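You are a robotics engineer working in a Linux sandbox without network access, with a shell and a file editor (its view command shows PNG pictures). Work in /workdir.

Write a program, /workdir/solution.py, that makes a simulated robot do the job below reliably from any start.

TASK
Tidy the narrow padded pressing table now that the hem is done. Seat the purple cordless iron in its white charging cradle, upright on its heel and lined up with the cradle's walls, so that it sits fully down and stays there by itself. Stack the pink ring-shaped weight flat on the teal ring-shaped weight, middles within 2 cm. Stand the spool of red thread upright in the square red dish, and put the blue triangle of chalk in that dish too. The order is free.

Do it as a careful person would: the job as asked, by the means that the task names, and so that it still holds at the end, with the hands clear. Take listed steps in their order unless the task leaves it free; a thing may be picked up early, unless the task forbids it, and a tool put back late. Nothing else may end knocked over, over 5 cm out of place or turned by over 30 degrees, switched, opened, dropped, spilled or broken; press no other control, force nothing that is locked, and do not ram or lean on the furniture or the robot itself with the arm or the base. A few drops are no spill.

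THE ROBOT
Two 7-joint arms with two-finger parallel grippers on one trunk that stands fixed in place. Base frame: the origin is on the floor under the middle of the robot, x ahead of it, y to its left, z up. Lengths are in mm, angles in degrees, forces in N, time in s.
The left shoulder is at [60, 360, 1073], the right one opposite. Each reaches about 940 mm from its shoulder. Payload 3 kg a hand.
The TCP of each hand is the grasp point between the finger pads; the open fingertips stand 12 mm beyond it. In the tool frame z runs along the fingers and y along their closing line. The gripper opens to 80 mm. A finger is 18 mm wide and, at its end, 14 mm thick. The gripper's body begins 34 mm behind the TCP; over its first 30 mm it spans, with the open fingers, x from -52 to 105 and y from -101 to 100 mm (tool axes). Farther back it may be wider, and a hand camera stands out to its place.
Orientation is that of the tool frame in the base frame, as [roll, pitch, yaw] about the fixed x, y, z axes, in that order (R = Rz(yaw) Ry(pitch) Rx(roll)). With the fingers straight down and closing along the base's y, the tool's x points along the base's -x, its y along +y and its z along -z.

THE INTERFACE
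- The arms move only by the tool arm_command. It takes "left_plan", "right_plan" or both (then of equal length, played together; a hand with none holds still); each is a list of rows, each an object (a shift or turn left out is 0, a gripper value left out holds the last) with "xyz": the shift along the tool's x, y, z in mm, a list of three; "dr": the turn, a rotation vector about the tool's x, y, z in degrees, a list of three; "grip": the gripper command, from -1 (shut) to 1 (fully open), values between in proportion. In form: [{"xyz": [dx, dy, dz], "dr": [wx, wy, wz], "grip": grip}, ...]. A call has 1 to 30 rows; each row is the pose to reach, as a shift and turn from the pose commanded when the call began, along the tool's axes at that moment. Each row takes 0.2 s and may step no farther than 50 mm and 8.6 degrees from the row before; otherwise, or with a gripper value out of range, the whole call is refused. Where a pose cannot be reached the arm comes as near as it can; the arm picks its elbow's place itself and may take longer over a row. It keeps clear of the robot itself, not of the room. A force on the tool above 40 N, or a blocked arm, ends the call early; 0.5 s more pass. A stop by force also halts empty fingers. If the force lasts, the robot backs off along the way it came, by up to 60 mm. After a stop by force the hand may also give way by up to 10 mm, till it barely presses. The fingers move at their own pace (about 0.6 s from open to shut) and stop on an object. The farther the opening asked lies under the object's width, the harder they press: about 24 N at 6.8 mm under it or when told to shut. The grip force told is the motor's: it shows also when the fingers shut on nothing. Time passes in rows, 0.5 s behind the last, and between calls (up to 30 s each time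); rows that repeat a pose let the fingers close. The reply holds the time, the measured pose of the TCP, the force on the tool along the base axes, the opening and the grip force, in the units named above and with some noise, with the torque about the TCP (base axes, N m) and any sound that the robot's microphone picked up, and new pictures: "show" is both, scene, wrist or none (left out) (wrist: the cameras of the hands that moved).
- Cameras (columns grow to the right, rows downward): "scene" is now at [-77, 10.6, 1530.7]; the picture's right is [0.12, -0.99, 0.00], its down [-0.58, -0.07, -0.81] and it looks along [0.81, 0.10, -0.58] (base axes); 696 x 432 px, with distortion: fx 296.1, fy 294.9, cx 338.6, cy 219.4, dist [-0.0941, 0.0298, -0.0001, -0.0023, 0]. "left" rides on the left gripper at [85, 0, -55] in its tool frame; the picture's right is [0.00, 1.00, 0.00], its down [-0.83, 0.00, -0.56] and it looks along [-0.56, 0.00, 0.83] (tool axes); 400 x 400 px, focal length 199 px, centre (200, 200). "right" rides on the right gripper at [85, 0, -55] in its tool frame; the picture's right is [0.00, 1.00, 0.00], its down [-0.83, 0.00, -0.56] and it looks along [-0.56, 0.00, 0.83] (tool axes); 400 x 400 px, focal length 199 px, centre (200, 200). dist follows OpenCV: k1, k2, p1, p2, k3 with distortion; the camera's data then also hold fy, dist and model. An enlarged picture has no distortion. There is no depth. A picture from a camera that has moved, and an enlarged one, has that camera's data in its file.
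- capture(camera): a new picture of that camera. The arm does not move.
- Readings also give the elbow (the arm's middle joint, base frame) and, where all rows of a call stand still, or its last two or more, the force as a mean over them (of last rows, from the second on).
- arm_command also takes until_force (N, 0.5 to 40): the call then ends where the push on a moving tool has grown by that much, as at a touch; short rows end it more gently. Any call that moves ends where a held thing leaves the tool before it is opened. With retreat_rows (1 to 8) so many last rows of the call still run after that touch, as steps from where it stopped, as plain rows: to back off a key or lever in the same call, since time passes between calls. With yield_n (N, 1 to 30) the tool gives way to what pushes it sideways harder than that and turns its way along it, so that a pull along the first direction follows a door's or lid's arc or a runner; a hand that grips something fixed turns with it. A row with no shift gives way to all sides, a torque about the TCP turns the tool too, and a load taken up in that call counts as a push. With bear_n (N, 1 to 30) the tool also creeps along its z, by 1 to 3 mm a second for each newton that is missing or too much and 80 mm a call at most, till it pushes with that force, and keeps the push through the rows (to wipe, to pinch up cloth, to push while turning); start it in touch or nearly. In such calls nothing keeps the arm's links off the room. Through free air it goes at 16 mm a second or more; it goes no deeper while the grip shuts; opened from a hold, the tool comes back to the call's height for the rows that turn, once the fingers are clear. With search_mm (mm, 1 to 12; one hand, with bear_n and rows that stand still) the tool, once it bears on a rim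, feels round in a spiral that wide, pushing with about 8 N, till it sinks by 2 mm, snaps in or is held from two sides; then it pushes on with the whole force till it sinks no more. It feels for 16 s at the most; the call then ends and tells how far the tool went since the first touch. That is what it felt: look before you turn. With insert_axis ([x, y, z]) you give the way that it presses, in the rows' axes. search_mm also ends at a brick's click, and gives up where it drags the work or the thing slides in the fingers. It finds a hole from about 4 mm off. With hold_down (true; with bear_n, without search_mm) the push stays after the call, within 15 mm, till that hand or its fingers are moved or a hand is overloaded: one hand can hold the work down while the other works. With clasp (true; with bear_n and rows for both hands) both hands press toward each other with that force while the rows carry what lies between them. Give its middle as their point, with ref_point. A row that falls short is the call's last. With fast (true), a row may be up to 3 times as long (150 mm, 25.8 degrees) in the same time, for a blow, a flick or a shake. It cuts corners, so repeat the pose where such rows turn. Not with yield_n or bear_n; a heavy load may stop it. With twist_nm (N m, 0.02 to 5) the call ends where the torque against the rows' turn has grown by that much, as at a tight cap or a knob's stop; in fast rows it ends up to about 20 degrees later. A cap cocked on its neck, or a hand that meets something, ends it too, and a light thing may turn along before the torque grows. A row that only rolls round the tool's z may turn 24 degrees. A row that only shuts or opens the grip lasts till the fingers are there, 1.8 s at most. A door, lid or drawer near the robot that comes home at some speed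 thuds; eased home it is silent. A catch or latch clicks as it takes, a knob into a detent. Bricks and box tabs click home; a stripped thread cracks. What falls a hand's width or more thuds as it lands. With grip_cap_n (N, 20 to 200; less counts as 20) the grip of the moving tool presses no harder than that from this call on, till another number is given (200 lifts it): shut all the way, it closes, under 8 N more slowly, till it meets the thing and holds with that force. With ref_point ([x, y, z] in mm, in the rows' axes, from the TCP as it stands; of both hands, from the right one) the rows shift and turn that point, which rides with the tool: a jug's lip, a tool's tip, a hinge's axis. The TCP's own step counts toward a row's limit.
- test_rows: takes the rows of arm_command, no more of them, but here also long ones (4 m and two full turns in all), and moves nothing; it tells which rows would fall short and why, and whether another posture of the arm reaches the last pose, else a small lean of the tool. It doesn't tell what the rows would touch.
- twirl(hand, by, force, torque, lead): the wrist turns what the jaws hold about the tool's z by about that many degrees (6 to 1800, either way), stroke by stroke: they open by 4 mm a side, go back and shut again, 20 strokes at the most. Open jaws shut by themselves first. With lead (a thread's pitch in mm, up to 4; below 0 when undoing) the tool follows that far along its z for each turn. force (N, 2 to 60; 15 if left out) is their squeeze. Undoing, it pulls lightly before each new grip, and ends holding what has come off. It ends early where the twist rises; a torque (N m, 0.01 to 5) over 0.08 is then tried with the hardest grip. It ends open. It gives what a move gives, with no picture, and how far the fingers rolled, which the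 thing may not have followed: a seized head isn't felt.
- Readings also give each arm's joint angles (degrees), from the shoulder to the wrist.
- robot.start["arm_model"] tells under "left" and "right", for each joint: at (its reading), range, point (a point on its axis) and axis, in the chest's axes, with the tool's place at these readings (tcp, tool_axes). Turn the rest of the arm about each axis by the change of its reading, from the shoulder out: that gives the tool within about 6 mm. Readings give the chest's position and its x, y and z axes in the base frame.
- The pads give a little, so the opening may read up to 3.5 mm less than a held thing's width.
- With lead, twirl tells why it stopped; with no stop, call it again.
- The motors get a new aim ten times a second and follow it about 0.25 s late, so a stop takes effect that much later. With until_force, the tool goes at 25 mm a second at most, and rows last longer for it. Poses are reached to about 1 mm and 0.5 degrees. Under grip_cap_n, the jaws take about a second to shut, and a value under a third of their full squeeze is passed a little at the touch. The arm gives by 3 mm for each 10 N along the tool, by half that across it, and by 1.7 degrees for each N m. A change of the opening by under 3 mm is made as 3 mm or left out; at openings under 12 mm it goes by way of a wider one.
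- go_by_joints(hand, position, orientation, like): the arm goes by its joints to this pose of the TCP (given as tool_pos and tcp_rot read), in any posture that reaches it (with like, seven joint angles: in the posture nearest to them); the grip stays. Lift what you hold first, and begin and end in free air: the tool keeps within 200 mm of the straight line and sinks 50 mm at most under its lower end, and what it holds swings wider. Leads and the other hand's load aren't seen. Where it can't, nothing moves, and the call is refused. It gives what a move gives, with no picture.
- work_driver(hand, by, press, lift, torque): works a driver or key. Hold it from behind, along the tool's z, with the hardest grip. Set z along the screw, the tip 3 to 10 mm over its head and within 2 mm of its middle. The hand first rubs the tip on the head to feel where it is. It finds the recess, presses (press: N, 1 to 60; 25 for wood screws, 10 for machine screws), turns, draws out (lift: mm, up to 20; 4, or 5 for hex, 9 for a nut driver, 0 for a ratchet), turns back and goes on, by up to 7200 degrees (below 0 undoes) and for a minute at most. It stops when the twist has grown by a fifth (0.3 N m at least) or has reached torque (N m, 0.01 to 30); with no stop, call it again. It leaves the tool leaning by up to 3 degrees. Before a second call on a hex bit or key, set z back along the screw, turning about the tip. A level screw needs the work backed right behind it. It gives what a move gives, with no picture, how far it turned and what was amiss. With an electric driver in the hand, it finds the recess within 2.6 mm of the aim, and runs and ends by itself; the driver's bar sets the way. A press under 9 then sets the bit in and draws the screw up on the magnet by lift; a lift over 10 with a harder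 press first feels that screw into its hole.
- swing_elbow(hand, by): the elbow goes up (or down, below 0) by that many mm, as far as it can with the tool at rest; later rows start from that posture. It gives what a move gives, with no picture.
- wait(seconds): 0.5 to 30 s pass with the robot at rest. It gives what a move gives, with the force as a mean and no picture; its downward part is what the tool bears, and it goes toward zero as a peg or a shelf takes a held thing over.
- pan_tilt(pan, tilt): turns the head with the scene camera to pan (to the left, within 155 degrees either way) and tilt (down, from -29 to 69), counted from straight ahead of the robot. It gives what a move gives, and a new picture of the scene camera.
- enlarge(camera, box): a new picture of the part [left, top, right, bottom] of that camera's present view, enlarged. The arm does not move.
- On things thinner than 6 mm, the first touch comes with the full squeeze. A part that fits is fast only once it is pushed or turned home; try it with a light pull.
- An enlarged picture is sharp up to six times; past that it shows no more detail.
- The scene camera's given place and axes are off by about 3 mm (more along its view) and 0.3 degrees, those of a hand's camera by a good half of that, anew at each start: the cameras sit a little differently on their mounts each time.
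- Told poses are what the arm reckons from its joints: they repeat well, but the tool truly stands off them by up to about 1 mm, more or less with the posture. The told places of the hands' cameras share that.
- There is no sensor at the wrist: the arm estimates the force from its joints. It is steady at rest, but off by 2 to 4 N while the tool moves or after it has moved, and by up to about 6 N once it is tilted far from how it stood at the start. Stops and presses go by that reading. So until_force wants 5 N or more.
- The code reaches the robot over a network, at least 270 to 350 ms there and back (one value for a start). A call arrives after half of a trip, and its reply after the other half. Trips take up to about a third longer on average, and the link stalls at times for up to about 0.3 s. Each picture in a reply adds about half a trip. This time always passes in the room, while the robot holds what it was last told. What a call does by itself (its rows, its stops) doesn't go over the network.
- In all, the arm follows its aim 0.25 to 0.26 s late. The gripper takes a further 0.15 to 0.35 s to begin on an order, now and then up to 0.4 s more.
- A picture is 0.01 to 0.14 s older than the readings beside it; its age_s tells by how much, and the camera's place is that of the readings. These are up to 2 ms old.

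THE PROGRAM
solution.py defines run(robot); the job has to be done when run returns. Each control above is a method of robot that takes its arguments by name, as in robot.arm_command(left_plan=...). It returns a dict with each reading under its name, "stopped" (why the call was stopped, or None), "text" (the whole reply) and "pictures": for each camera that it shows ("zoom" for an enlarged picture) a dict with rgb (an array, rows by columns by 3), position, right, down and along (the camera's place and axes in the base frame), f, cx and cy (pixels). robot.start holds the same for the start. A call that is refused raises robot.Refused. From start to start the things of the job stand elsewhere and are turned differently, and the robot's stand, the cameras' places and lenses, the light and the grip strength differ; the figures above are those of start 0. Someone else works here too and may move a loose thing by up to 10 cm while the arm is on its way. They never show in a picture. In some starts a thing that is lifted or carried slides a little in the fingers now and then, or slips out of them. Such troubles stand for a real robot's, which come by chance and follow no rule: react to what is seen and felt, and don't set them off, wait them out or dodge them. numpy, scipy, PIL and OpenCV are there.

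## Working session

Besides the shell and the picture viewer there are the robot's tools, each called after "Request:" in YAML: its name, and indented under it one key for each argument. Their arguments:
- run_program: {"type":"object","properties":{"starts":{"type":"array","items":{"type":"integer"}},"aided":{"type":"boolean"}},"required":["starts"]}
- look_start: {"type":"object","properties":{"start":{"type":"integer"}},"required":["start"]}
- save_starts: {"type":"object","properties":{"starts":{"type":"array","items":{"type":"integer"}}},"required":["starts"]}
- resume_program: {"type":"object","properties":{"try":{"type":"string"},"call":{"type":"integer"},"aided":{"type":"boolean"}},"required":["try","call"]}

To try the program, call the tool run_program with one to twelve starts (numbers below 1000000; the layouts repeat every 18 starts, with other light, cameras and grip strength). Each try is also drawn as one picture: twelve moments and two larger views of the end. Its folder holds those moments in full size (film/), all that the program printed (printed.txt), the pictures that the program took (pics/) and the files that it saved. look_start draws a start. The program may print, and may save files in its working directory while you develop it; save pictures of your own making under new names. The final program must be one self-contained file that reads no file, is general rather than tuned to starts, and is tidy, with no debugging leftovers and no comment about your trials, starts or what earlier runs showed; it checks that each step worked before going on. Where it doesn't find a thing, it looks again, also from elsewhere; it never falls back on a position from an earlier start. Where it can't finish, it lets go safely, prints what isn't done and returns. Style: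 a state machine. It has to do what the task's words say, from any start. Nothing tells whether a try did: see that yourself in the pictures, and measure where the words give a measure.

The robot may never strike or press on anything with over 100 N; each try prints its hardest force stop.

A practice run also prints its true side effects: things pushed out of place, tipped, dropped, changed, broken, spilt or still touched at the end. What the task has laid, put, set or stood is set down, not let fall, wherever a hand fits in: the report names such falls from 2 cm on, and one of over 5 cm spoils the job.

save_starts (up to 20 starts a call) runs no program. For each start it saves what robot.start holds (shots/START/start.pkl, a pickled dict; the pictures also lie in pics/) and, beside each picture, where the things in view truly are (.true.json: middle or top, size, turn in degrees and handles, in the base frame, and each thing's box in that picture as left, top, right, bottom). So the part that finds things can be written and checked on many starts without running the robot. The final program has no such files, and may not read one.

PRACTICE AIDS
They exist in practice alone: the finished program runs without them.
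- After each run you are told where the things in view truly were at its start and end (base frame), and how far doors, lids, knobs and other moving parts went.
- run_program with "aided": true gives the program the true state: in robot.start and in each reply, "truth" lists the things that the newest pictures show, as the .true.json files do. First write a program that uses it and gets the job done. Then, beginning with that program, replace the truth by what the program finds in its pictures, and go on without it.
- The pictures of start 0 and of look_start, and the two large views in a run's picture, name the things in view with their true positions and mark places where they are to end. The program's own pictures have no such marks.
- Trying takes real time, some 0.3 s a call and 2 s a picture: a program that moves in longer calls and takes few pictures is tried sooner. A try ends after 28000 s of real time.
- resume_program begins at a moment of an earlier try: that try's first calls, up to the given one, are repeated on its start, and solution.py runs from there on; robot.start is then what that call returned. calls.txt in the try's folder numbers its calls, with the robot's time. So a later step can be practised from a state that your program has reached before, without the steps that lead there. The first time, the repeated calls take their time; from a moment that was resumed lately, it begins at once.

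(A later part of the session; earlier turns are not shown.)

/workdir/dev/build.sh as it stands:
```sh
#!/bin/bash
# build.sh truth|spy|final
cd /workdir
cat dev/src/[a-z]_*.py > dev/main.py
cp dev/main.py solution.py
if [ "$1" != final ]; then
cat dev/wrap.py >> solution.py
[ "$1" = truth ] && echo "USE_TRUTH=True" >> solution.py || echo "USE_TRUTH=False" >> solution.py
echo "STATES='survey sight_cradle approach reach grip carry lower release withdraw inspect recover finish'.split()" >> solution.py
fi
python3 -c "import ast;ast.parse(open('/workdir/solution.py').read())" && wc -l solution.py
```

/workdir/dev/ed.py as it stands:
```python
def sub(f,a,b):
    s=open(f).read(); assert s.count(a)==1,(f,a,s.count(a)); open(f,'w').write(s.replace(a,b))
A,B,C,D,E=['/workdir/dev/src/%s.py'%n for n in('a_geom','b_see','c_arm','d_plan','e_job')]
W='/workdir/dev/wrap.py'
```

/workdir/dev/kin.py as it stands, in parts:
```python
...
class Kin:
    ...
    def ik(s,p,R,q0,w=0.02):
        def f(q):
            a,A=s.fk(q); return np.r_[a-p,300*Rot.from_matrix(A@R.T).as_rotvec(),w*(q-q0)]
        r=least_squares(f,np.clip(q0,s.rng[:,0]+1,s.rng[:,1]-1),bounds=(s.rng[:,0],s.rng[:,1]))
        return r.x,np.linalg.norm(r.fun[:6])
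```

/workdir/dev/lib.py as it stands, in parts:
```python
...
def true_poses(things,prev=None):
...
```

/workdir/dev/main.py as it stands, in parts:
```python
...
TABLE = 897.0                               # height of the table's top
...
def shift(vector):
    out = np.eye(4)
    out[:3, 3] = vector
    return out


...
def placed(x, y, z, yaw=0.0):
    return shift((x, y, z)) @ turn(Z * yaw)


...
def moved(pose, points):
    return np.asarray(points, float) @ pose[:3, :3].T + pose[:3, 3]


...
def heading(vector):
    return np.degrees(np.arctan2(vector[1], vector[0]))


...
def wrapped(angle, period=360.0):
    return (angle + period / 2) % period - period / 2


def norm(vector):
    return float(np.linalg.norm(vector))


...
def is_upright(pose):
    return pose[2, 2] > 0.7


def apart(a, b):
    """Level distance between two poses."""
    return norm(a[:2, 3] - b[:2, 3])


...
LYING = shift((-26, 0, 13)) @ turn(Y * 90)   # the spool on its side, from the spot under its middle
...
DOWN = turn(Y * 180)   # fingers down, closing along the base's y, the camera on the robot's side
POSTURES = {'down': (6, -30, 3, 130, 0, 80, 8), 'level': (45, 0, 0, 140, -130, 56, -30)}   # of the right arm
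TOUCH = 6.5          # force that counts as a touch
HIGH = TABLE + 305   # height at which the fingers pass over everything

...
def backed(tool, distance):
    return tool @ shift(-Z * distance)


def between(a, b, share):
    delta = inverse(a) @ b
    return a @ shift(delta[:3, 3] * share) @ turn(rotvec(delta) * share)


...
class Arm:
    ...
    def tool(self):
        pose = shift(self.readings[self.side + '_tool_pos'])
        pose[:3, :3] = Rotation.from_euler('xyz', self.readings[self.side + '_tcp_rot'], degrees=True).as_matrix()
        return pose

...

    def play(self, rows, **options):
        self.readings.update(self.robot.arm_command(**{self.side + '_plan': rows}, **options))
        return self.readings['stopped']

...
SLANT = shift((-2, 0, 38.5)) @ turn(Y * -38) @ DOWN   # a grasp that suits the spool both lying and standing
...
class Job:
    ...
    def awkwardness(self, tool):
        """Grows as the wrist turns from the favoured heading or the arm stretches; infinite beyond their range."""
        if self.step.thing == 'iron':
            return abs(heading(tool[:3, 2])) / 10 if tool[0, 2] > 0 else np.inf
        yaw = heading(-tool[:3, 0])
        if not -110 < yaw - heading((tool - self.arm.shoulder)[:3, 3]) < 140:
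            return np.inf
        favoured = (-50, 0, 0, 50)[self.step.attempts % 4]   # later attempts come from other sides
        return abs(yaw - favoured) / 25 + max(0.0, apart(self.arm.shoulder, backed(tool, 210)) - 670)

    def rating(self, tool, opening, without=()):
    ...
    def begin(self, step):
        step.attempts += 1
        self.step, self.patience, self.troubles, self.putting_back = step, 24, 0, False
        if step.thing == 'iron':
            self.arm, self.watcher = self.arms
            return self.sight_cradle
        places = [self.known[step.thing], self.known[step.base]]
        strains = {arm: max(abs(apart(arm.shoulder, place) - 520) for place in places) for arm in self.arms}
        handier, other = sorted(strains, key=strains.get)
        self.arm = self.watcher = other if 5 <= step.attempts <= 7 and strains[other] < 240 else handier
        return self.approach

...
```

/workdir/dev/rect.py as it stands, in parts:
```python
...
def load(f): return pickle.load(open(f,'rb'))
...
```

```bash
cd /workdir/runs; awk '$1>=196 && $1<=214' 030_start203/forces.txt | cut -c1-120; echo; awk '$1>=183 && $1<=200' 030_start209/forces.txt | cut -c1-120; echo;  awk '$1>=166 && $1<=193' 030_start210/forces.txt | cut -c1-120; sed -n '170,176p' 030_start210/calls.txt | cut -c1-600; ls 030_start210
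```

```text
197 lower arm_command [513.4, -47.8, 986.3] [-179.3, -10.2, 129.2] [1.8, 1.8, 0.6] [-0.08, 0.22, -0.17] 51.2 38.2 None
198 lower arm_command [513.9, -47.9, 932.3] [-179.4, -9.5, 129.2] [1.3, 0.3, 2.2] [-0.05, 0.05, 0.0] 51.2 37.8 stopped i
200 release arm_command [513.9, -47.8, 932.3] [-179.4, -9.5, 129.2] [1.4, 0.5, 1.9] [-0.04, 0.06, 0.01] 60.2 0.1 None
201 withdraw arm_command [514.3, -47.7, 1022.1] [-179.4, -9.5, 129.2] [1.6, -0.1, -0.3] [0.14, 0.07, -0.15] 60.2 0.0 Non
203 survey arm_command [432.1, 359.4, 1251.3] [179.8, -0.3, 179.9] [1.5, 0.7, -1.6] [-0.03, 0.02, -0.21] 60.2 0.1 None
205 approach arm_command [568.2, -16.1, 995.1] [-178.0, -47.7, -145.5] [0.3, 1.2, -2.0] [-0.28, 0.29, -0.15] 25.1 0.2 No
207 withdraw arm_command [565.6, -17.1, 1007.9] [-177.9, -48.0, -145.6] [0.3, 1.2, -2.3] [-0.09, 0.08, -0.18] 25.1 0.0 N
209 withdraw arm_command [563.2, -18.5, 1021.4] [-178.0, -47.9, -145.6] [0.7, 0.9, -1.7] [-0.27, 0.08, -0.25] 25.1 0.1 N
211 survey arm_command [433.0, -359.0, 1251.2] [-179.8, -0.2, -180.0] [1.0, 0.6, -1.2] [0.2, 0.01, -0.22] 25.1 0.1 None
213 approach arm_command [582.4, 14.0, 974.7] [-179.8, -52.0, -141.9] [1.4, 0.6, 3.9] [0.08, 0.16, -0.16] 60.2 0.1 None

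184 survey arm_command [429.1, -360.1, 1251.0] [179.8, 0.1, 179.9] [-1.6, 0.7, 0.6] [-0.03, -0.12, -0.02] 60.4 0.0 None
186 approach arm_command [291.6, 171.3, 988.4] [-174.7, -50.2, -54.9] [-2.6, 0.4, 1.5] [-0.18, -0.42, 0.35] 60.4 0.1 Non
188 withdraw arm_command [291.6, 171.0, 1021.8] [-174.7, -50.0, -55.0] [-2.5, -0.8, 1.6] [-0.02, -0.39, 0.11] 60.4 0.0 N
190 survey arm_command [428.0, -359.7, 1251.9] [-180.0, 0.2, 179.9] [-0.9, 0.0, 0.7] [-0.03, -0.03, -0.04] 60.4 0.2 None
192 approach arm_command [290.7, 171.6, 989.4] [-174.7, -50.2, -54.5] [-2.4, 0.4, 1.1] [-0.22, -0.49, 0.19] 60.4 0.2 Non
194 withdraw arm_command [290.4, 171.1, 1022.0] [-174.6, -50.1, -54.6] [-2.5, 1.0, 1.3] [-0.15, -0.44, 0.21] 60.4 0.0 No
196 survey arm_command [431.1, -360.3, 1250.6] [180.0, 0.2, -179.9] [-1.1, 0.1, 0.6] [-0.14, -0.07, -0.14] 60.4 0.0 None
198 approach arm_command [348.3, 144.4, 1022.2] [179.9, 0.2, -132.3] [-0.2, 1.5, 1.6] [-0.28, 0.03, -0.1] 7.9 0.1 None
199 approach arm_command [348.4, 144.3, 1022.4] [179.9, 0.1, -132.4] [-0.4, 1.9, 1.9] [-0.37, 0.02, -0.05] 59.8 0.0 None

166 release arm_command [544.6, -82.1, 932.5] [-179.9, 6.8, 152.5] [-0.2, -0.2, 1.4] [0.31, -0.26, 0.0] 60.5 0.1 None
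167 withdraw arm_command [543.8, -82.1, 1021.8] [-179.9, 6.8, 152.5] [0.2, -0.1, -0.4] [0.03, 0.03, -0.04] 60.5 0.0 None
169 survey arm_command [429.3, 358.7, 1251.4] [179.7, 0.1, 179.9] [-1.0, 0.0, -0.7] [-0.1, -0.43, -0.04] 60.5 0.0 None
171 approach arm_command [585.0, -11.4, 979.6] [-178.7, -50.8, -118.7] [-1.1, -0.9, 0.4] [0.35, 0.09, 0.04] 25.1 0.0 Non
173 withdraw arm_command [584.1, -12.4, 993.1] [-178.7, -50.8, -118.7] [-0.4, -1.9, -0.5] [0.14, 0.24, -0.18] 25.1 0.0 N
175 withdraw arm_command [582.5, -13.6, 1014.6] [-177.8, -50.5, -119.3] [-0.6, -0.5, 0.3] [0.27, 0.19, -0.11] 25.1 0.1 N
177 withdraw arm_command [581.2, -15.0, 1021.5] [-177.8, -50.6, -119.4] [-0.5, -2.0, -0.1] [0.49, 0.16, -0.04] 25.1 0.1 
179 survey arm_command [432.4, -360.1, 1250.5] [179.7, -0.3, -179.8] [0.7, -1.7, 2.0] [0.03, 0.39, 0.06] 25.1 0.1 None
181 approach arm_command [586.6, -14.8, 980.7] [-178.3, -50.6, -120.5] [-0.7, -1.6, -1.3] [0.27, 0.25, 0.0] 25.1 0.1 Non
183 withdraw arm_command [585.1, -16.0, 993.4] [-178.2, -50.6, -120.7] [-0.4, -2.5, 0.6] [0.33, 0.16, 0.01] 25.1 0.0 Non
185 withdraw arm_command [583.0, -17.0, 1007.4] [-178.8, -50.6, -120.1] [-0.5, -1.4, -0.2] [0.36, 0.28, 0.04] 25.1 0.1 N
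187 withdraw arm_command [581.5, -18.3, 1021.7] [-178.7, -50.4, -120.1] [-1.1, -1.5, 0.4] [0.36, 0.1, -0.1] 25.1 0.1 Non
189 survey arm_command [432.1, -358.3, 1251.5] [-180.0, -0.1, 179.9] [-0.6, -2.6, -0.1] [0.06, 0.35, -0.17] 25.1 0.1 Non
191 approach arm_command [592.0, -3.3, 974.6] [-179.4, -52.0, -117.6] [-1.4, 0.2, 2.0] [0.22, -0.28, 0.12] 60.5 0.1 None
193 reach arm_command [589.7, -1.8, 973.5] [179.8, -52.3, -117.0] [-1.1, 0.2, 1.8] [0.16, -0.39, 0.14] 60.5 0.0 None
170 351.2 s enlarge
171 355.8 s arm_command
172 356.1 s capture
173 357.7 s arm_command
174 358.0 s capture
175 360.0 s arm_command
176 360.3 s capture
calls.txt
film
film.png
forces.txt
log.json
pics
printed.txt
solution.py
```

```bash
cd /workdir/dev; ls; python3 - <<'E'
import pickle,glob
s=pickle.load(open(sorted(glob.glob('/workdir/shots/*/start.pkl'))[0],'rb'))
m=s['arm_model']['right']
print(m if not isinstance(m,dict) else {k:v for k,v in m.items()})
E
```

```text
base.py
build.sh
calib2.py
calib3.py
calib_iron.py
case.py
d_job_old.py
e1.py
e10.py
e11.py
e12.py
e13.py
e2.py
e3.py
e4.py
e5.py
e6.py
e7.py
e8.py
e9.py
ed.py
evalbase.py
evalcr.py
evalfind.py
evalhold.py
evally3.py
evallying.py
hues.py
hues2.py
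iron.json
iron2.json
ironlog.py
kin.py
lib.py
lying.py
lying2.py
main.py
mont.py
pk.py
rect.py
report.py
rollstat.py
show.py
src
src_bak1
src_bak2
src_bak3
src_v1
tunely.py
tunely2.py
wrap.py
{'at': [5.93, 4.58, 4.24, 87.9, -0.23, 87.53, 10.18], 'range': [[-164.0, 164.0], [-99.0, 99.0], [-164.0, 164.0], [6.0, 174.0], [-164.0, 164.0], [-33.0, 179.0], [-209.0, 119.0]], 'point': [[60.0, -360.0, 0.0], [60.0, -360.0, 0.0], [85.1, -357.4, 315.0], [166.0, -342.9, 308.4], [547.2, -275.0, 374.3], [547.2, -275.0, 374.3], [633.8, -259.3, 267.3]], 'axis': [[0.0, 0.0, 1.0], [-0.1033, 0.9947, 0.0], [0.0794, 0.0082, 0.9968], [-0.1762, 0.9843, 0.0059], [0.9834, 0.1763, -0.043], [-0.1764, 0.9843, 0.0019], [-0.0002, 0.0019, -1.0]], 'slides': [False, False, False, False, False, False, False], 'tcp': [633.8, -259.1, 167.3], 'tool_axes': [[-1.0, 0.0004, 0.0003], [0.0004, 1.0, 0.0019], [-0.0002, 0.0019, -1.0]]}
```

```bash
cd /workdir/dev; cat kin.py; head -30 lib.py
```

```text
import sys,pickle
sys.path.insert(0,'/workdir/dev')
from base import *
from scipy.optimize import least_squares
class Kin:
    def __init__(s,start,h):
        m=start['arm_model'][h]; s.at=np.array(m['at']); s.rng=np.array(m['range']); 
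        s.pt=np.array(m['point'])+start['chest position']; s.ax=np.array(m['axis']); s.ax/=np.linalg.norm(s.ax,axis=1)[:,None]
        s.tcp=np.array(m['tcp'])+start['chest position']; s.R=rpy(start[h+'_tcp_rot'])
    def fk(s,q,pts=False):
        R=np.eye(3); t=np.zeros(3); P=[]
        for i in range(7):
            P.append(R@s.pt[i]+t)
            Q=Rot.from_rotvec(s.ax[i]*np.radians(q[i]-s.at[i])).as_matrix()
            t=t+R@(s.pt[i]-Q@s.pt[i]); R=R@Q
        if pts: return R@s.tcp+t,R@s.R,np.array(P)
        return R@s.tcp+t,R@s.R
    def ik(s,p,R,q0,w=0.02):
        def f(q):
            a,A=s.fk(q); return np.r_[a-p,300*Rot.from_matrix(A@R.T).as_rotvec(),w*(q-q0)]
        r=least_squares(f,np.clip(q0,s.rng[:,0]+1,s.rng[:,1]-1),bounds=(s.rng[:,0],s.rng[:,1]))
        return r.x,np.linalg.norm(r.fun[:6])
import glob,json,pickle,time,sys,os
import numpy as np,cv2
for f in ('a_geom','b_see'): exec(open(f'/workdir/dev/src/{f}.py').read())
def loadpic(png):
    d=json.load(open(png[:-4]+'.json')); d={k:(np.array(v) if isinstance(v,list) else v) for k,v in d.items()}
    d['rgb']=cv2.imread(png)[:,:,::-1].copy(); return d
NAMES={'cordless iron':'iron','iron charging base':'cradle','red sorting dish':'dish','tailors chalk':'chalk','thread spool':'spool'}
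def true_poses(things,prev=None):
    out={}; ws=[t for t in things if t['name']=='pattern weight']
    for t in things:
        n=NAMES.get(t['name'])
        if t['name']=='pattern weight':
            if len(ws)==2: n=['pink ring','teal ring'][ws.index(t)]
            elif prev and 'pink ring' in prev and 'teal ring' in prev: n=min(['pink ring','teal ring'],key=lambda k:np.linalg.norm(prev[k][:3,3]+[0,0,7]-t['centre']))
            else: n='pink ring'
        if n is None: continue
        if n=='cradle': out[n]=placed(*t.get('top',t.get('centre'))[:2],897,t['yaw']); continue
        h={'iron':125,'dish':12.5,'chalk':4,'spool':26}.get(n,7)
        P=placed(*t['centre'][:2],t['centre'][2]-h,t['yaw'])
        if n=='chalk': P=P@shift([0,-3.7,0])
        out[n]=P
    return out
def tool_of(pic):
    C=np.eye(4); C[:3,:3]=np.column_stack([pic['right'],pic['down'],pic['along']]); C[:3,3]=pic['position']
    M=np.eye(4); M[:3,:3]=np.array([[0,1,0],[-0.8261,0,-0.5635],[-0.5635,0,0.8261]]).T; M[:3,3]=[85,0,-55]
    return C@inverse(M)
def overlay(view,items,screens=[],s=3,box=None):
    im=cv2.resize(view.picture['rgb'][:,:,::-1],None,fx=s,fy=s,interpolation=cv2.INTER_CUBIC)
    for shape,pose,col in items:
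        p,n,l,_=view.contour(shape,pose,screens)
```

```bash
cd /workdir/dev; cat > slantmap.py <<'E'
import pickle,glob,numpy as np
import kin
for f in ('a_geom','b_see','c_arm','d_plan'): exec(open(f'/workdir/dev/src/{f}.py').read())
s=pickle.load(open(sorted(glob.glob('/workdir/shots/*/start.pkl'))[0],'rb'))
K=kin.Kin(s,'right'); home=shift((430,-360,1250))@DOWN; sh=shift((60,-360,1073))
q0,_=K.ik(home[:3,3],home[:3,:3],np.array(POSTURES['down'],float))
for x,y in ((330,-100),(330,0),(350,100),(520,-100),(520,0),(520,100),(680,-100),(680,50)):
    out=heading(np.array((x-60,y+360))); row=''
    for rel in range(-110,141,15):
        # tool yaw = out+rel
        for yaw in range(0,360):
            T=placed(x,y,TABLE,yaw)@LYING@SLANT
            if abs(wrapped(heading(-T[:3,0])-out-rel))<=0.5: break
        q=q0; worst=0
        for P in [between(home,backed(T,100),k) for k in np.linspace(0.2,1,5)]+[T]:
            q,e=K.ik(P[:3,3],P[:3,:3],q); worst=max(worst,e)
            if P is not T: qa=q
        row+=' %4d%s'%(qa[5],'*' if worst>1 else ' ')
    print('%4d %4d d=%3d'%(x,y,np.hypot(x-60,y+360)),row)
print(' '*15,''.join(' %4d '%r for r in range(-110,141,15)))
E
OMP_NUM_THREADS=1 python3 slantmap.py
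```

```text
 330 -100 d=374    70    77    84    90    95   100   104   107   107   106   103    98    91    82    70    57    44 
 330    0 d=450    67    75    83    91    99   106   112   116   117   115   111   104    97    87    74    58   -31 
 350  100 d=543    63    74    84    95   108   123   133*  135*  134*  133*  123   113   103    93    80    64   -32 
 520 -100 d=528    65    76    86    97   107   119   134*  136*  136*  131   119   109    99    89    77    63    48 
 520    0 d=584    64    76    88   101   117   128*  130*  131*  131*  129*  127*  116   104    92    79    65    49 
 520  100 d=650    62    76    91   114*  118*  121*  124*  125*  125*  123*  120*  117*  111    96    83    68    52 
 680 -100 d=672    66    80    96   112*  116*  119*  122*  123*  123*  121*  118*  115*  112*   94    80    65    50 
 680   50 d=743    65    82   100*  105*  109*  112*  115*  116*  116*  114*  111*  107*  103*   99*   85    70    54 
                 -110   -95   -80   -65   -50   -35   -20    -5    10    25    40    55    70    85   100   115   130 
```

```bash
cd /workdir/dev; cat case.py | head -40; awk '$1>=148 && $1<=170' ../runs/030_start203/forces.txt | cut -c1-140
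```

```text
# case.py run call name [run call name ...] : what find() sees
exec(open('/workdir/dev/lib.py').read())
for f in ('c_arm','d_plan'): exec(open(f'/workdir/dev/src/{f}.py').read())
def setup(e):
    v=cview(e); t=Table(steps()); t.known.update(e.get('known',{}))
    if e.get('held') is not None: v.screens.append((e['tool']@e['held'],SHAPES[e['thing']].solids))
    return v,t
if __name__=='__main__':
  ims=[]; a=sys.argv[1:]
  for run,call,n in zip(a[::3],a[1::3],a[2::3]):
    e=[e for e in dataset(run) if e['call']==int(call)][0]; v,t=setup(e); T=e['T'][n]; scr=t.screens(n); S=SHAPES[n]
    f=lambda m:'%.2f v%.2f %s'%(m.score,m.visible,err(n,m.pose,T).round(1))
    tm=v.fit(S,[T],scr); m=t.find(v,n,True); m=m if m.pose is not None else Match(T)
    print(run,call,n,e['state'],'dist %.0f'%norm(v.eye-T[:3,3]),'| true:',f(tm),'| stayed:',f(v.fit(S,[t.known[n]],scr)) if n in t.known else '-','| chosen:',f(m))
    px=v.pixels(moved(T,S.points)); c=(px.min(0)+px.max(0))/2; r=(px.max(0)-px.min(0)).max()*.5+25; box=np.r_[c-r,c+r].clip(0)
    s=max(1,int(round(210/r))); im=overlay(v,[(S,T,(0,255,0)),(S,m.pose,(0,255,255))],scr,s,box); ims.append(cv2.resize(im,(420,int(420*im.shape[0]/im.shape[1]))))
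  cv2.imwrite('/tmp/m.png',tile(ims,3))
148 survey arm_command [431.6, -359.7, 1250.7] [-180.0, -0.2, -179.7] [0.3, 0.7, -0.5] [0.11, 0.01, -0.11] 25.1 0.0 None
150 approach arm_command [400.8, -0.4, 1035.3] [179.9, -0.3, -93.3] [-0.3, -0.4, -0.1] [0.18, -0.28, 0.06] 25.1 0.1 None
151 approach arm_command [400.9, -0.7, 1035.4] [179.9, -0.3, -92.9] [0.7, -0.4, 0.2] [0.14, -0.17, 0.05] 60.1 0.1 None
153 reach arm_command [400.0, 2.0, 1036.3] [179.9, 0.0, -94.3] [0.0, -0.2, -0.1] [0.23, -0.11, 0.04] 60.1 0.1 None
154 reach arm_command [400.7, 2.1, 975.8] [179.8, 0.0, -94.2] [0.3, 0.0, 0.1] [0.24, -0.05, 0.14] 60.1 0.0 None
156 reach arm_command [399.8, 1.6, 1035.9] [-179.7, 0.1, -94.2] [0.2, 0.3, 0.2] [0.16, -0.09, -0.05] 60.1 0.0 None
157 approach arm_command [398.7, -2.7, 1035.8] [-180.0, 0.0, -97.6] [-0.4, 0.0, 0.2] [0.18, -0.15, -0.13] 60.1 0.1 None
159 reach arm_command [398.5, -6.3, 1035.8] [179.9, 0.0, -97.7] [0.2, 0.7, -1.5] [0.09, -0.03, -0.1] 60.1 0.1 None
160 reach arm_command [398.1, -6.3, 976.8] [179.9, 0.0, -97.7] [0.0, -0.8, 1.1] [0.3, 0.06, -0.01] 60.1 0.1 None
162 reach arm_command [398.8, -4.2, 935.2] [179.9, -0.1, -99.7] [0.5, -0.2, 0.8] [0.23, -0.06, -0.05] 60.1 0.2 None
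164 grip arm_command [398.7, -4.4, 935.4] [179.9, -0.1, -100.1] [-0.2, -0.8, 0.6] [0.34, -0.19, -0.05] 51.4 37.9 None
166 carry arm_command [398.5, -4.7, 979.9] [180.0, 0.0, -100.0] [-0.7, -0.3, -0.5] [0.14, -0.18, -0.09] 27.2 0.1 stopped in row 3 (right han
167 recover arm_command [398.6, -4.6, 979.7] [180.0, 0.0, -100.0] [-0.7, -0.3, -0.4] [0.15, -0.17, -0.09] 0.0 18.6 None
168 release arm_command [398.6, -4.6, 979.7] [180.0, 0.0, -100.1] [-0.8, -0.4, -0.4] [0.15, -0.18, -0.08] 25.1 0.0 None
169 withdraw arm_command [398.1, -5.0, 1022.1] [180.0, 0.0, -100.1] [0.6, -0.5, -0.3] [0.11, -0.06, -0.21] 25.1 0.1 None
```

```bash
cd /workdir/dev; rm -rf src_bak4; cp -r src src_bak4; python3 - <<'E'
exec(open('/workdir/dev/ed.py').read())
sub(C,'''    def play(self, rows, **options):''','''    def strain(self, tool):
        """Grows as the wrist nears the end of its reach or the other arm; infinite for a pose beyond its range."""
        wrist, shoulder = moved(backed(tool, 100), WRIST), self.shoulder[:3, 3]
        excess = max(0.0, norm(wrist - shoulder) - 690, 280 - norm(wrist - shoulder * (1, -1, 1)))
        twist = heading(-tool[:3, 0]) - heading(tool[:3, 3] - shoulder)
        return excess if excess < 28 and -110 < twist < 140 else np.inf

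    def play(self, rows, **options):''')
sub(C,'''TOUCH = 6.5          # force that counts as a touch
HIGH = TABLE + 305   # height at which the fingers pass over everything''','''WRIST = (88, 0, -207)   # the wrist's middle in the tool frame
TOUCH = 6.5             # force that counts as a touch
HIGH = TABLE + 305      # height at which the fingers pass over everything''')
sub(E,'''        yaw = heading(-tool[:3, 0])
        if not -110 < yaw - heading((tool - self.arm.shoulder)[:3, 3]) < 140:
            return np.inf
        favoured = (-50, 0, 0, 50)[self.step.attempts % 4]   # later attempts come from other sides
        return abs(yaw - favoured) / 25 + max(0.0, apart(self.arm.shoulder, backed(tool, 210)) - 670)
''','''        favoured = (-50, 0, 0, 50)[self.step.attempts % 4]   # later attempts come from other sides
        return abs(heading(-tool[:3, 0]) - favoured) / 25 + self.arm.strain(tool)
''')
sub(E,'''        places = [self.known[step.thing], self.known[step.base]]
        strains = {arm: max(abs(apart(arm.shoulder, place) - 520) for place in places) for arm in self.arms}
        handier, other = sorted(strains, key=strains.get)
        self.arm = self.watcher = other if 5 <= step.attempts <= 7 and strains[other] < 240 else handier
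''','''        pose, base = self.known[step.thing], self.known[step.base]
        efforts = {arm: max(abs(apart(arm.shoulder, place) - 520) for place in (pose, base)) for arm in self.arms}
        handier, other = sorted(efforts, key=efforts.get)
        better_placed = not is_upright(pose) and other.strain(pose @ SLANT) < handier.strain(pose @ SLANT)
        change = (better_placed or 5 <= step.attempts <= 7) and efforts[other] < 240
        self.arm = self.watcher = other if change else handier
''')
E
cat > strainchk.py <<'E'
exec(open('/workdir/dev/lib.py').read())
for f in ('c_arm','d_plan'): exec(open(f'/workdir/dev/src/{f}.py').read())
class A: pass
rows=[]
for s in range(100,118):
    js=glob.glob(f'/workdir/shots/{s}/pics/*scene*.true.json')
    if not js: continue
    d=json.load(open(js[0])); T=true_poses(d if isinstance(d,list) else d['things'])
    line='%d '%s
    for n,b in (('chalk','dish'),('spool','dish'),('pink ring','teal ring')):
        if n not in T or b not in T: continue
        arms=[]
        for sg in (-1,1): a=A(); a.shoulder=shift((60,360*sg,1073)); arms.append(a)
        a=min(arms,key=lambda a:max(abs(apart(a.shoulder,T[k])-520) for k in (n,b)))
        for k in (n,b):
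            st=[Arm.strain(a,placed(*T[k][:2,3],TABLE+30,yaw)@DOWN) for yaw in range(-180,180,10)]
            line+=' %s(%d,%d) %d/%d'%(k[:4],*T[k][:2,3],sum(x==0 for x in st),sum(x<np.inf for x in st))
    print(line)
E
OMP_NUM_THREADS=1 python3 strainchk.py
```

```text
100  chal(355,144) 23/23 dish(344,25) 23/23 spoo(462,30) 24/24 dish(344,25) 23/23 pink(457,115) 25/25 teal(548,94) 25/25
101  chal(350,145) 22/22 dish(343,41) 23/23 spoo(448,-51) 25/25 dish(343,41) 23/23 pink(436,73) 25/25 teal(547,162) 25/25
102  chal(429,6) 24/24 dish(316,3) 23/23 spoo(472,-44) 25/25 dish(316,3) 23/23 pink(429,84) 25/25 teal(529,33) 25/25
103  chal(485,-55) 25/25 dish(330,-55) 25/25 spoo(464,-132) 25/25 dish(330,-55) 24/24 pink(477,28) 25/25 teal(612,27) 21/24
104  chal(339,88) 23/23 dish(342,-17) 23/23 spoo(435,-64) 25/25 dish(342,-17) 25/25 pink(495,79) 25/25 teal(652,84) 20/23
105  chal(468,99) 25/25 dish(433,-26) 25/25 spoo(436,-128) 25/25 dish(433,-26) 24/24 pink(590,56) 24/25 teal(747,59) 5/10
106  chal(315,121) 22/22 dish(326,43) 23/23 spoo(483,11) 24/24 dish(326,43) 23/23 pink(468,132) 25/25 teal(580,117) 25/25
107  chal(337,92) 23/23 dish(378,-29) 24/24 spoo(537,-60) 25/25 dish(378,-29) 24/24 pink(565,52) 25/25 teal(677,69) 16/20
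108  chal(545,-4) 25/25 dish(434,25) 24/24 spoo(599,-84) 25/25 dish(434,25) 24/24 pink(561,80) 25/25 teal(712,105) 13/17
109  chal(377,117) 23/23 dish(399,-25) 24/24 spoo(495,-23) 25/25 dish(399,-25) 24/24 pink(484,106) 23/24 teal(701,-34) 11/15
110  chal(418,47) 25/25 dish(310,-90) 25/25 spoo(420,-15) 25/25 dish(310,-90) 25/25 pink(609,-13) 20/23 teal(435,-81) 25/25
111  chal(344,91) 23/23 dish(325,-29) 23/23 spoo(433,-68) 25/25 dish(325,-29) 25/25 pink(500,85) 25/25 teal(614,31) 21/24
112  chal(278,100) 22/22 dish(301,5) 23/23 spoo(459,-84) 25/25 dish(301,5) 23/23 pink(464,93) 25/25 teal(596,108) 25/25
113  chal(344,119) 23/23 dish(408,26) 24/24 spoo(503,-43) 25/25 dish(408,26) 24/24 pink(452,153) 25/25 teal(665,119) 20/23
114  chal(267,153) 18/22 dish(289,23) 23/23 spoo(471,40) 24/24 dish(289,23) 23/23 pink(430,152) 25/25 teal(616,90) 23/25
115  chal(263,75) 22/22 dish(289,-22) 23/23 spoo(448,-126) 23/25 dish(289,-22) 25/25 pink(410,-17) 25/25 teal(599,101) 25/25
116  chal(324,140) 22/22 dish(334,28) 23/23 spoo(458,17) 24/24 dish(334,28) 23/23 pink(408,135) 25/25 teal(618,119) 24/25
117  chal(395,137) 23/23 dish(361,7) 23/23 spoo(420,-88) 25/25 dish(361,7) 25/25 pink(484,48) 25/25 teal(653,75) 19/22
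```

```bash
cd /workdir; dev/build.sh spy; echo "DROP={'spool':(26,42)}" >> solution.py
```

```text
1320 solution.py
```

Request:
run_program:
  starts: [203,209,210,213,214]
  aided: true

```text
start 203: the program ran to its end; ended at 944 s after 467 calls; force stops 0; side effects: none; picture: runs/031_start203/film.png
truly, at the start (base frame, mm): cordless iron middle [606.0, -5.0, 1022.0], turned -87.0 degrees; iron charging base top [799.0, 110.0, 927.0], turned -87.0 degrees; pattern weight middle [452.0, 153.0, 904.0], turned -160.0 degrees; pattern weight middle [665.0, 119.0, 904.0], turned 146.0 degrees; thread spool middle [503.0, -43.0, 923.0], turned 55.0 degrees; red sorting dish middle [408.0, 26.0, 909.0], turned 87.0 degrees; tailors chalk middle [346.0, 123.0, 901.0], turned -26.0 degrees; cordless iron heat dial middle [607.0, -20.0, 982.0], turned to 0.0 degrees (shut 0.0, open 180.0); thimble middle [339.0, -58.0, 909.0], turned -87.0 degrees; iron charging base middle [799.0, 110.0, 919.0], turned -87.0 degrees
truly, at the end (base frame, mm): cordless iron middle [800.0, 104.0, 1052.0], turned -87.0 degrees; iron charging base top [799.0, 110.0, 927.0], turned -87.0 degrees; pattern weight middle [664.0, 117.0, 918.0], turned -157.0 degrees; pattern weight middle [665.0, 119.0, 904.0], turned 146.0 degrees; thread spool middle [390.0, 49.0, 927.0], turned 158.0 degrees; red sorting dish middle [408.0, 28.0, 909.0], turned 87.0 degrees; tailors chalk middle [417.0, 32.0, 905.0], turned -3.0 degrees; door magnet middle [850.0, -340.0, 1240.0], turned -87.0 degrees
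truly, parts that move: cordless iron heat dial turns from 0 (shut) to 180 (open) degrees: 0 at the start, 0 to 0 on the way, 0 at the end; left leaf's pull-out prop slides from 0 (shut) to 160 (open) mm: 0 at the start, 0 to 0 on the way, 0 at the end; right leaf's pull-out prop slides from 0 (shut) to 160 (open) mm: 0 at the start, 0 to 0 on the way, 0 at the end; right table leaf turns from 0 (shut) to 90 (open) degrees: -0 at the start, -0 to -0 on the way, -0 at the end; left locker left door turns from 0 (shut) to 100 (open) degrees: 0 at the start, 0 to 0 on the way, 0 at the end; left table leaf turns from 0 (shut) to 90 (open) degrees: -0 at the start, -0 to -0 on the way, -0 at the end; treadle top right drawer slides from 0 (shut) to 240 (open) mm: 0 at the start, 0 to 0 on the way, 0 at the end
 place
  stop 337 recover stopped in row 19 (right hand): the force on the tool changed by as mu
  !! wrong spool [  4  -2 -10   0] inspect 340
[340] ap275 rea gr282 ca ca ca ca ca ca lo294 ca ca lo301 ca ca lo308 ca lo313 ca lo318 ca lo323 rec ca ca lo330 rec rel wi in
  !! wrong spool [  4  -2 -10   0] approach 345
  !! wrong spool [  6  -6 -10   0] reach 348
  !! hold spool [-10  -1  10] tilt 90/90 carry 366
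  ## in hand spool [-1.  1.  3.] tilt 90 w 52 carry 368
  !! hold spool [-9 -1 10] tilt 90/90 carry 368
  ## in hand spool [-1.  0.  3.] tilt 90 w 52 carry 370
  !! hold spool [-9  0  9] tilt 90/90 carry 370
  ## in hand spool [-1.  0.  3.] tilt 90 w 52 lower 373
  !! hold spool [-9  0 10] tilt 90/90 lower 373
  ## in hand spool [-1.  1.  3.] tilt 90 w 52 lower 375
  !! hold spool [-9 -1 10] tilt 90/90 lower 375
  ## in hand spool [-1.  0.  2.] tilt 90 w 52 lower 378
  !! hold spool [-9  0 10] tilt 90/90 lower 378
  !! hold spool [-9  0 10] tilt 90/89 lower 380
  ## in hand spool [-0. -0.  3.] tilt 90 w 52 lower 385
  !! hold spool [-10   0   9] tilt 90/90 lower 385
  !! hold spool [-9  0 10] tilt 90/89 lower 388
  ## in hand spool [-1.  0.  2.] tilt 89 w 52 lower 390
  !! hold spool [-9  0 10] tilt 90/89 lower 390
  ## in hand spool [-1. -0.  2.] tilt 90 w 52 lower 393
  !! hold spool [-9  0 10] tilt 90/90 lower 393
  !! hold spool [-10   0  11] tilt 90/90 lower 395
  ## in hand spool [-0.  0.  3.] tilt 89 w 52 lower 398
  !! hold spool [-10   0  10] tilt 90/89 lower 398
hacked: the spool does not go down in its place
  ## in hand spool [-1.  0.  3.] tilt 90 w 52 recover 400
  !! hold spool [-9  0  9] tilt 90/90 recover 400
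  ## in hand spool [ 0. -0.  3.] tilt 90 w 52 carry 402
  !! hold spool [-10   0   9] tilt 90/90 carry 402
  ## in hand spool [-0. -0.  3.] tilt 90 w 52 lower 405
  unseen dish lower 407
  unseen dish lower 407
hacked: the dish is no longer in its place
  stop 409 recover stopped in row 18 (right hand): the force on the tool changed by as mu
[412] ap343 rea ap351 rea gr358 ca ca ca ca ca ca lo370 ca lo375 ca lo380 ca lo385 ca lo390 ca lo395 rec ca ca lo402 rec rel wi in
  !! hold spool [-2  0 -1] tilt 9/1 lower 432
[435] ap414 rea gr421 ca ca ca ca lo429 rel wi in
  ## moved pink ring [452.0, 153.0, 904.0] -160.0 -> [532.0, 156.0, 904.0] -156.0 tilt 0 in reach
  ## in hand pink ring [ 1. -0.  5.] tilt 0 w 59 lower 462
[465] ap437 rea ap444 rea gr451 ca ca ca ca lo459 rel wi in
All done.
spool tilt 0 calls 467 time 943.5 cpu 151

start 209: the program ran to its end; ended at 351 s after 166 calls; force stops 0; side effects: table spool tipped; picture: runs/031_start209/film.png
truly, at the start (base frame, mm): cordless iron middle [545.0, -9.0, 1022.0], turned -83.0 degrees; iron charging base top [732.0, 117.0, 927.0], turned -83.0 degrees; pattern weight middle [436.0, 73.0, 904.0], turned -174.0 degrees; pattern weight middle [547.0, 162.0, 904.0], turned -55.0 degrees; thread spool middle [448.0, -51.0, 923.0], turned 160.0 degrees; red sorting dish middle [343.0, 41.0, 909.0], turned -173.0 degrees; tailors chalk middle [352.0, 149.0, 901.0], turned -19.0 degrees; cordless iron heat dial middle [547.0, -24.0, 982.0], turned to 0.0 degrees (shut 0.0, open 180.0); door magnet middle [807.0, -330.0, 1240.0], turned -83.0 degrees; iron charging base middle [732.0, 117.0, 919.0], turned -83.0 degrees; thimble middle [281.0, -76.0, 909.0], turned -83.0 degrees
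truly, at the end (base frame, mm): cordless iron middle [732.0, 113.0, 1052.0], turned -85.0 degrees; iron charging base top [732.0, 117.0, 927.0], turned -83.0 degrees; pattern weight middle [547.0, 162.0, 918.0], turned -174.0 degrees; pattern weight middle [547.0, 162.0, 904.0], turned -55.0 degrees; thread spool middle [366.0, 75.0, 927.0], turned 147.0 degrees; red sorting dish middle [344.0, 44.0, 909.0], turned -172.0 degrees; tailors chalk middle [333.0, 43.0, 905.0], turned 8.0 degrees; door magnet middle [807.0, -330.0, 1240.0], turned -83.0 degrees
truly, parts that move: cordless iron heat dial turns from 0 (shut) to 180 (open) degrees: 0 at the start, 0 to 0 on the way, 0 at the end; left leaf's pull-out prop slides from 0 (shut) to 160 (open) mm: 0 at the start, 0 to 0 on the way, 0 at the end; right leaf's pull-out prop slides from 0 (shut) to 160 (open) mm: 0 at the start, 0 to 0 on the way, 0 at the end; left table leaf turns from 0 (shut) to 90 (open) degrees: -0 at the start, -0 to -0 on the way, -0 at the end; treadle top right drawer slides from 0 (shut) to 240 (open) mm: 0 at the start, 0 to 0 on the way, 0 at the end
[0] 
[38] si ap9 rea gr19 ca ca ca ca lo29 rel wi in
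[62] ap42 rea gr50 ca ca ca lo56 rel wi in
  ## in hand spool [ 0. -1. 18.] tilt 0 w 80 inspect 83
  DROP spool 35 [379.0, 9.0, 948.0] 158.0 tilt 0 call 83
hacked: no good hold on the spool (opening 80 mm)
  stop 85 recover stopped in row 3 (right hand): the force on the tool changed by as muc
  unseen spool inspect 88
[88] ap64 rea gr72 ca ca ca ca rec rel wi in
  !! wrong spool [-16  -3  18   0] survey 90
  !! wrong spool [  9   0 -21   0] approach 93
  !! wrong spool [  9   1 -21   0] approach 95
  unseen spool reach 98
  unseen spool reach 100
  !! hold spool [-9  0 21] tilt 0/0 grip 102
  !! hold spool [-9  0 22] tilt 0/0 carry 104
  !! hold spool [-10   0  21] tilt 0/0 carry 106
  !! hold spool [-11  -1  10] tilt 9/0 lower 109
  ## moved chalk [332.0, 40.0, 905.0] 8.0 -> [333.0, 43.0, 905.0] 8.0 tilt 0 in inspect
  unseen spool inspect 112
[112] ap90 ap93 rea gr100 ca ca ca lo106 rel wi in
  unseen spool survey 115
  unseen spool survey 116
  unseen spool survey 117
  unseen spool survey 119
  unseen spool survey 121
  unseen spool survey 123
  unseen spool survey 126
  unseen spool survey 128
  unseen spool survey 130
survey: cannot see the spool
  unseen pink ring reach 138
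  !! wrong dish [11  2  0  3] grip 140
[152] ap131 rea gr138 ca ca ca ca lo146 rel wi in
  unseen spool survey 155
  unseen spool survey 156
  unseen spool survey 158
  unseen spool survey 160
  unseen spool survey 163
  unseen spool survey 165
survey: cannot see the spool
Not done: stand the spool in the dish
spool tilt 57 calls 166 time 350.8 cpu 62

start 210: the program ran to its end; ended at 327 s after 165 calls; force stops 0; side effects: none; picture: runs/031_start210/film.png
truly, at the start (base frame, mm): cordless iron middle [550.0, -78.0, 1022.0], turned -94.0 degrees; iron charging base top [758.0, 10.0, 927.0], turned -94.0 degrees; pattern weight middle [429.0, 85.0, 904.0], turned -179.0 degrees; pattern weight middle [529.0, 33.0, 904.0], turned 19.0 degrees; thread spool middle [472.0, -44.0, 923.0], turned 73.0 degrees; red sorting dish middle [316.0, 3.0, 909.0], turned -94.0 degrees; tailors chalk middle [426.0, 7.0, 901.0], turned 84.0 degrees; door magnet middle [748.0, -442.0, 1240.0], turned -94.0 degrees; cordless iron heat dial middle [549.0, -93.0, 982.0], turned to 0.0 degrees (shut 0.0, open 180.0); iron charging base middle [758.0, 10.0, 919.0], turned -94.0 degrees
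truly, at the end (base frame, mm): cordless iron middle [756.0, 6.0, 1052.0], turned -95.0 degrees; iron charging base top [758.0, 10.0, 927.0], turned -94.0 degrees; pattern weight middle [542.0, 84.0, 918.0], turned -179.0 degrees; pattern weight middle [542.0, 84.0, 904.0], turned 20.0 degrees; thread spool middle [333.0, 16.0, 927.0], turned 26.0 degrees; red sorting dish middle [316.0, 2.0, 909.0], turned -94.0 degrees; tailors chalk middle [299.0, -3.0, 905.0], turned 115.0 degrees; door magnet middle [748.0, -442.0, 1240.0], turned -94.0 degrees
truly, parts that move: cordless iron heat dial turns from 0 (shut) to 180 (open) degrees: 0 at the start, 0 to 0 on the way, 0 at the end; left leaf's pull-out prop slides from 0 (shut) to 160 (open) mm: 0 at the start, 0 to 0 on the way, 0 at the end; right leaf's pull-out prop slides from 0 (shut) to 160 (open) mm: 0 at the start, 0 to 0 on the way, 0 at the end; right table leaf turns from 0 (shut) to 90 (open) degrees: -0 at the start, -0 to -0 on the way, -0 at the end; left locker left door turns from 0 (shut) to 100 (open) degrees: 0 at the start, 0 to 0 on the way, 0 at the end; left table leaf turns from 0 (shut) to 90 (open) degrees: -0 at the start, -0 to -0 on the way, -0 at the end; treadle top right drawer slides from 0 (shut) to 240 (open) mm: 0 at the start, 0 to 0 on the way, 0 at the end
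[0] 
[38] si ap9 rea gr19 ca ca ca ca lo29 rel wi in
[62] ap42 rea gr50 ca ca ca lo56 rel wi in
  ## moved teal ring [529.0, 33.0, 904.0] 19.0 -> [542.0, 84.0, 904.0] 20.0 tilt 0 in reach
  ## in hand spool [ 5. 37. 53.] tilt 90 w 80 inspect 82
  DROP spool 32 [336.0, 5.0, 914.0] 1.0 tilt 90 call 82
hacked: no good hold on the spool (opening 80 mm)
[86] ap64 rea gr71 ca ca ca ca rec rel wi in
[118] ap88 rea ap97 rea gr104 ca ca ca ca lo112 rel wi in
  !! hold spool [ 1  0 -2] tilt 32/40 carry 133
  !! hold spool [ 0  0 -2] tilt 0/8 carry 135
  !! hold spool [ 0  0 -1] tilt 0/8 lower 138
[141] ap120 rea gr127 ca ca ca ca lo135 rel wi in
[163] ap143 rea gr151 ca ca ca lo157 rel wi in
All done.
spool tilt 0 calls 165 time 326.7 cpu 43

start 213: the program ran to its end; ended at 378 s after 182 calls; force stops 0; side effects: none; picture: runs/031_start213/film.png
truly, at the start (base frame, mm): cordless iron middle [672.0, -93.0, 1022.0], turned -91.0 degrees; iron charging base top [874.0, 7.0, 927.0], turned -91.0 degrees; pattern weight middle [590.0, 56.0, 904.0], turned 169.0 degrees; pattern weight middle [747.0, 58.0, 904.0], turned 116.0 degrees; thread spool middle [436.0, -128.0, 923.0], turned 88.0 degrees; red sorting dish middle [433.0, -26.0, 909.0], turned -91.0 degrees; tailors chalk middle [465.0, 99.0, 901.0], turned 92.0 degrees; cordless iron heat dial middle [672.0, -108.0, 982.0], turned to 0.0 degrees (shut 0.0, open 180.0); thimble middle [402.0, -126.0, 909.0], turned -91.0 degrees
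truly, at the end (base frame, mm): cordless iron middle [873.0, 4.0, 1052.0], turned -91.0 degrees; iron charging base top [874.0, 8.0, 927.0], turned -91.0 degrees; pattern weight middle [745.0, 57.0, 918.0], turned 159.0 degrees; pattern weight middle [747.0, 58.0, 904.0], turned 116.0 degrees; thread spool middle [450.0, -47.0, 927.0], turned -42.0 degrees; red sorting dish middle [433.0, -29.0, 909.0], turned -91.0 degrees; tailors chalk middle [430.0, -12.0, 905.0], turned 28.0 degrees; thimble middle [402.0, -126.0, 909.0], turned -91.0 degrees
truly, parts that move: cordless iron heat dial turns from 0 (shut) to 180 (open) degrees: 0 at the start, 0 to 0 on the way, 0 at the end; left leaf's pull-out prop slides from 0 (shut) to 160 (open) mm: 0 at the start, 0 to 0 on the way, 0 at the end; right leaf's pull-out prop slides from 0 (shut) to 160 (open) mm: 0 at the start, 0 to 0 on the way, 0 at the end; left table leaf turns from 0 (shut) to 90 (open) degrees: -0 at the start, -0 to -0 on the way, -0 at the end; treadle top right drawer slides from 0 (shut) to 240 (open) mm: 0 at the start, 0 to 0 on the way, 0 at the end; right table leaf turns from 0 (shut) to 90 (open) degrees: -0 at the start, -0 to -0 on the way, -0 at the end
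[0] 
[38] si ap9 rea gr19 ca ca ca ca lo29 rel wi in
[62] ap42 rea gr50 ca ca ca lo56 rel wi in
  stop 74 carry stopped in row 3 (right hand): the held thing left the tool; the comma
carry: no good hold on the spool (opening 0 mm)
[78] ap64 rea gr71 ca rec rel wi in
  ## in hand spool [-3. 24. 47.] tilt 79 w 80 inspect 97
  DROP spool 38 [439.0, -41.0, 920.0] 23.0 tilt 79 call 97
hacked: no good hold on the spool (opening 80 mm)
[101] ap80 rea gr88 ca ca ca rec rel wi in
  !! wrong spool [ 2 -3 -6  0] approach 106
  !! wrong spool [ 2 -3 -6  0] approach 108
  ## moved chalk [427.0, -12.0, 905.0] 27.0 -> [430.0, -11.0, 905.0] 28.0 tilt 0 in grip
  !! hold spool [ 0 -1  0] tilt 90/83 carry 123
  !! hold spool [-1 -1 -1] tilt 90/83 carry 127
  !! hold spool [-1 -2 -1] tilt 90/84 lower 130
[133] ap103 ap106 rea ap112 rea gr119 ca ca ca ca lo127 rel wi in
[156] ap135 rea gr142 ca ca ca ca lo150 rel wi in
[180] ap158 rea gr166 ca ca ca ca lo174 rel wi in
All done.
spool tilt 0 calls 182 time 377.0 cpu 50

start 214: the program ran to its end; ended at 336 s after 163 calls; force stops 0; side effects: none; picture: runs/031_start214/film.png
truly, at the start (base frame, mm): cordless iron middle [570.0, -3.0, 1022.0], turned -86.0 degrees; iron charging base top [762.0, 114.0, 927.0], turned -86.0 degrees; pattern weight middle [468.0, 132.0, 904.0], turned -14.0 degrees; pattern weight middle [580.0, 117.0, 904.0], turned -21.0 degrees; thread spool middle [483.0, 11.0, 923.0], turned -86.0 degrees; red sorting dish middle [326.0, 43.0, 909.0], turned -86.0 degrees; tailors chalk middle [316.0, 125.0, 901.0], turned -14.0 degrees; cordless iron heat dial middle [571.0, -18.0, 982.0], turned to 0.0 degrees (shut 0.0, open 180.0); thimble middle [303.0, -59.0, 909.0], turned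 -86.0 degrees
truly, at the end (base frame, mm): cordless iron middle [760.0, 109.0, 1052.0], turned -89.0 degrees; iron charging base top [762.0, 114.0, 927.0], turned -86.0 degrees; pattern weight middle [580.0, 116.0, 918.0], turned -19.0 degrees; pattern weight middle [580.0, 117.0, 904.0], turned -21.0 degrees; thread spool middle [343.0, 63.0, 927.0], turned 114.0 degrees; red sorting dish middle [326.0, 42.0, 909.0], turned -86.0 degrees; tailors chalk middle [317.0, 41.0, 905.0], turned -115.0 degrees; door magnet middle [818.0, -335.0, 1240.0], turned -86.0 degrees
truly, parts that move: cordless iron heat dial turns from 0 (shut) to 180 (open) degrees: 0 at the start, 0 to 0 on the way, 0 at the end; left leaf's pull-out prop slides from 0 (shut) to 160 (open) mm: 0 at the start, 0 to 0 on the way, 0 at the end; right leaf's pull-out prop slides from 0 (shut) to 160 (open) mm: 0 at the start, 0 to 0 on the way, 0 at the end; right table leaf turns from 0 (shut) to 90 (open) degrees: -0 at the start, -0 to -0 on the way, -0 at the end; left locker left door turns from 0 (shut) to 100 (open) degrees: 0 at the start, 0 to 0 on the way, 0 at the end; left table leaf turns from 0 (shut) to 90 (open) degrees: -0 at the start, -0 to -0 on the way, -0 at the end; treadle top right drawer slides from 0 (shut) to 240 (open) mm: 0 at the start, 0 to 0 on the way, 0 at the end
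[0] 
[38] si ap9 rea gr19 ca ca ca ca lo29 rel wi in
[62] ap42 rea gr50 ca ca ca lo56 rel wi in
  ## moved spool [483.0, 11.0, 923.0] -86.0 -> [433.0, 78.0, 923.0] -84.0 tilt 0 in reach
  ## in hand spool [38. -4. 53.] tilt 90 w 80 inspect 87
  ## moved chalk [318.0, 37.0, 905.0] -116.0 -> [317.0, 41.0, 905.0] -115.0 tilt 0 in inspect
  DROP spool 31 [320.0, 15.0, 914.0] -86.0 tilt 90 call 87
hacked: no good hold on the spool (opening 80 mm)
[91] ap64 rea ap71 rea gr78 ca ca ca rec rel wi in
[115] ap93 rea gr101 ca ca ca ca lo109 rel wi in
[140] ap118 rea gr126 ca ca ca ca lo134 rel wi in
[161] ap142 rea gr149 ca ca ca lo155 rel wi in
All done.
spool tilt 0 calls 163 time 335.4 cpu 39
```

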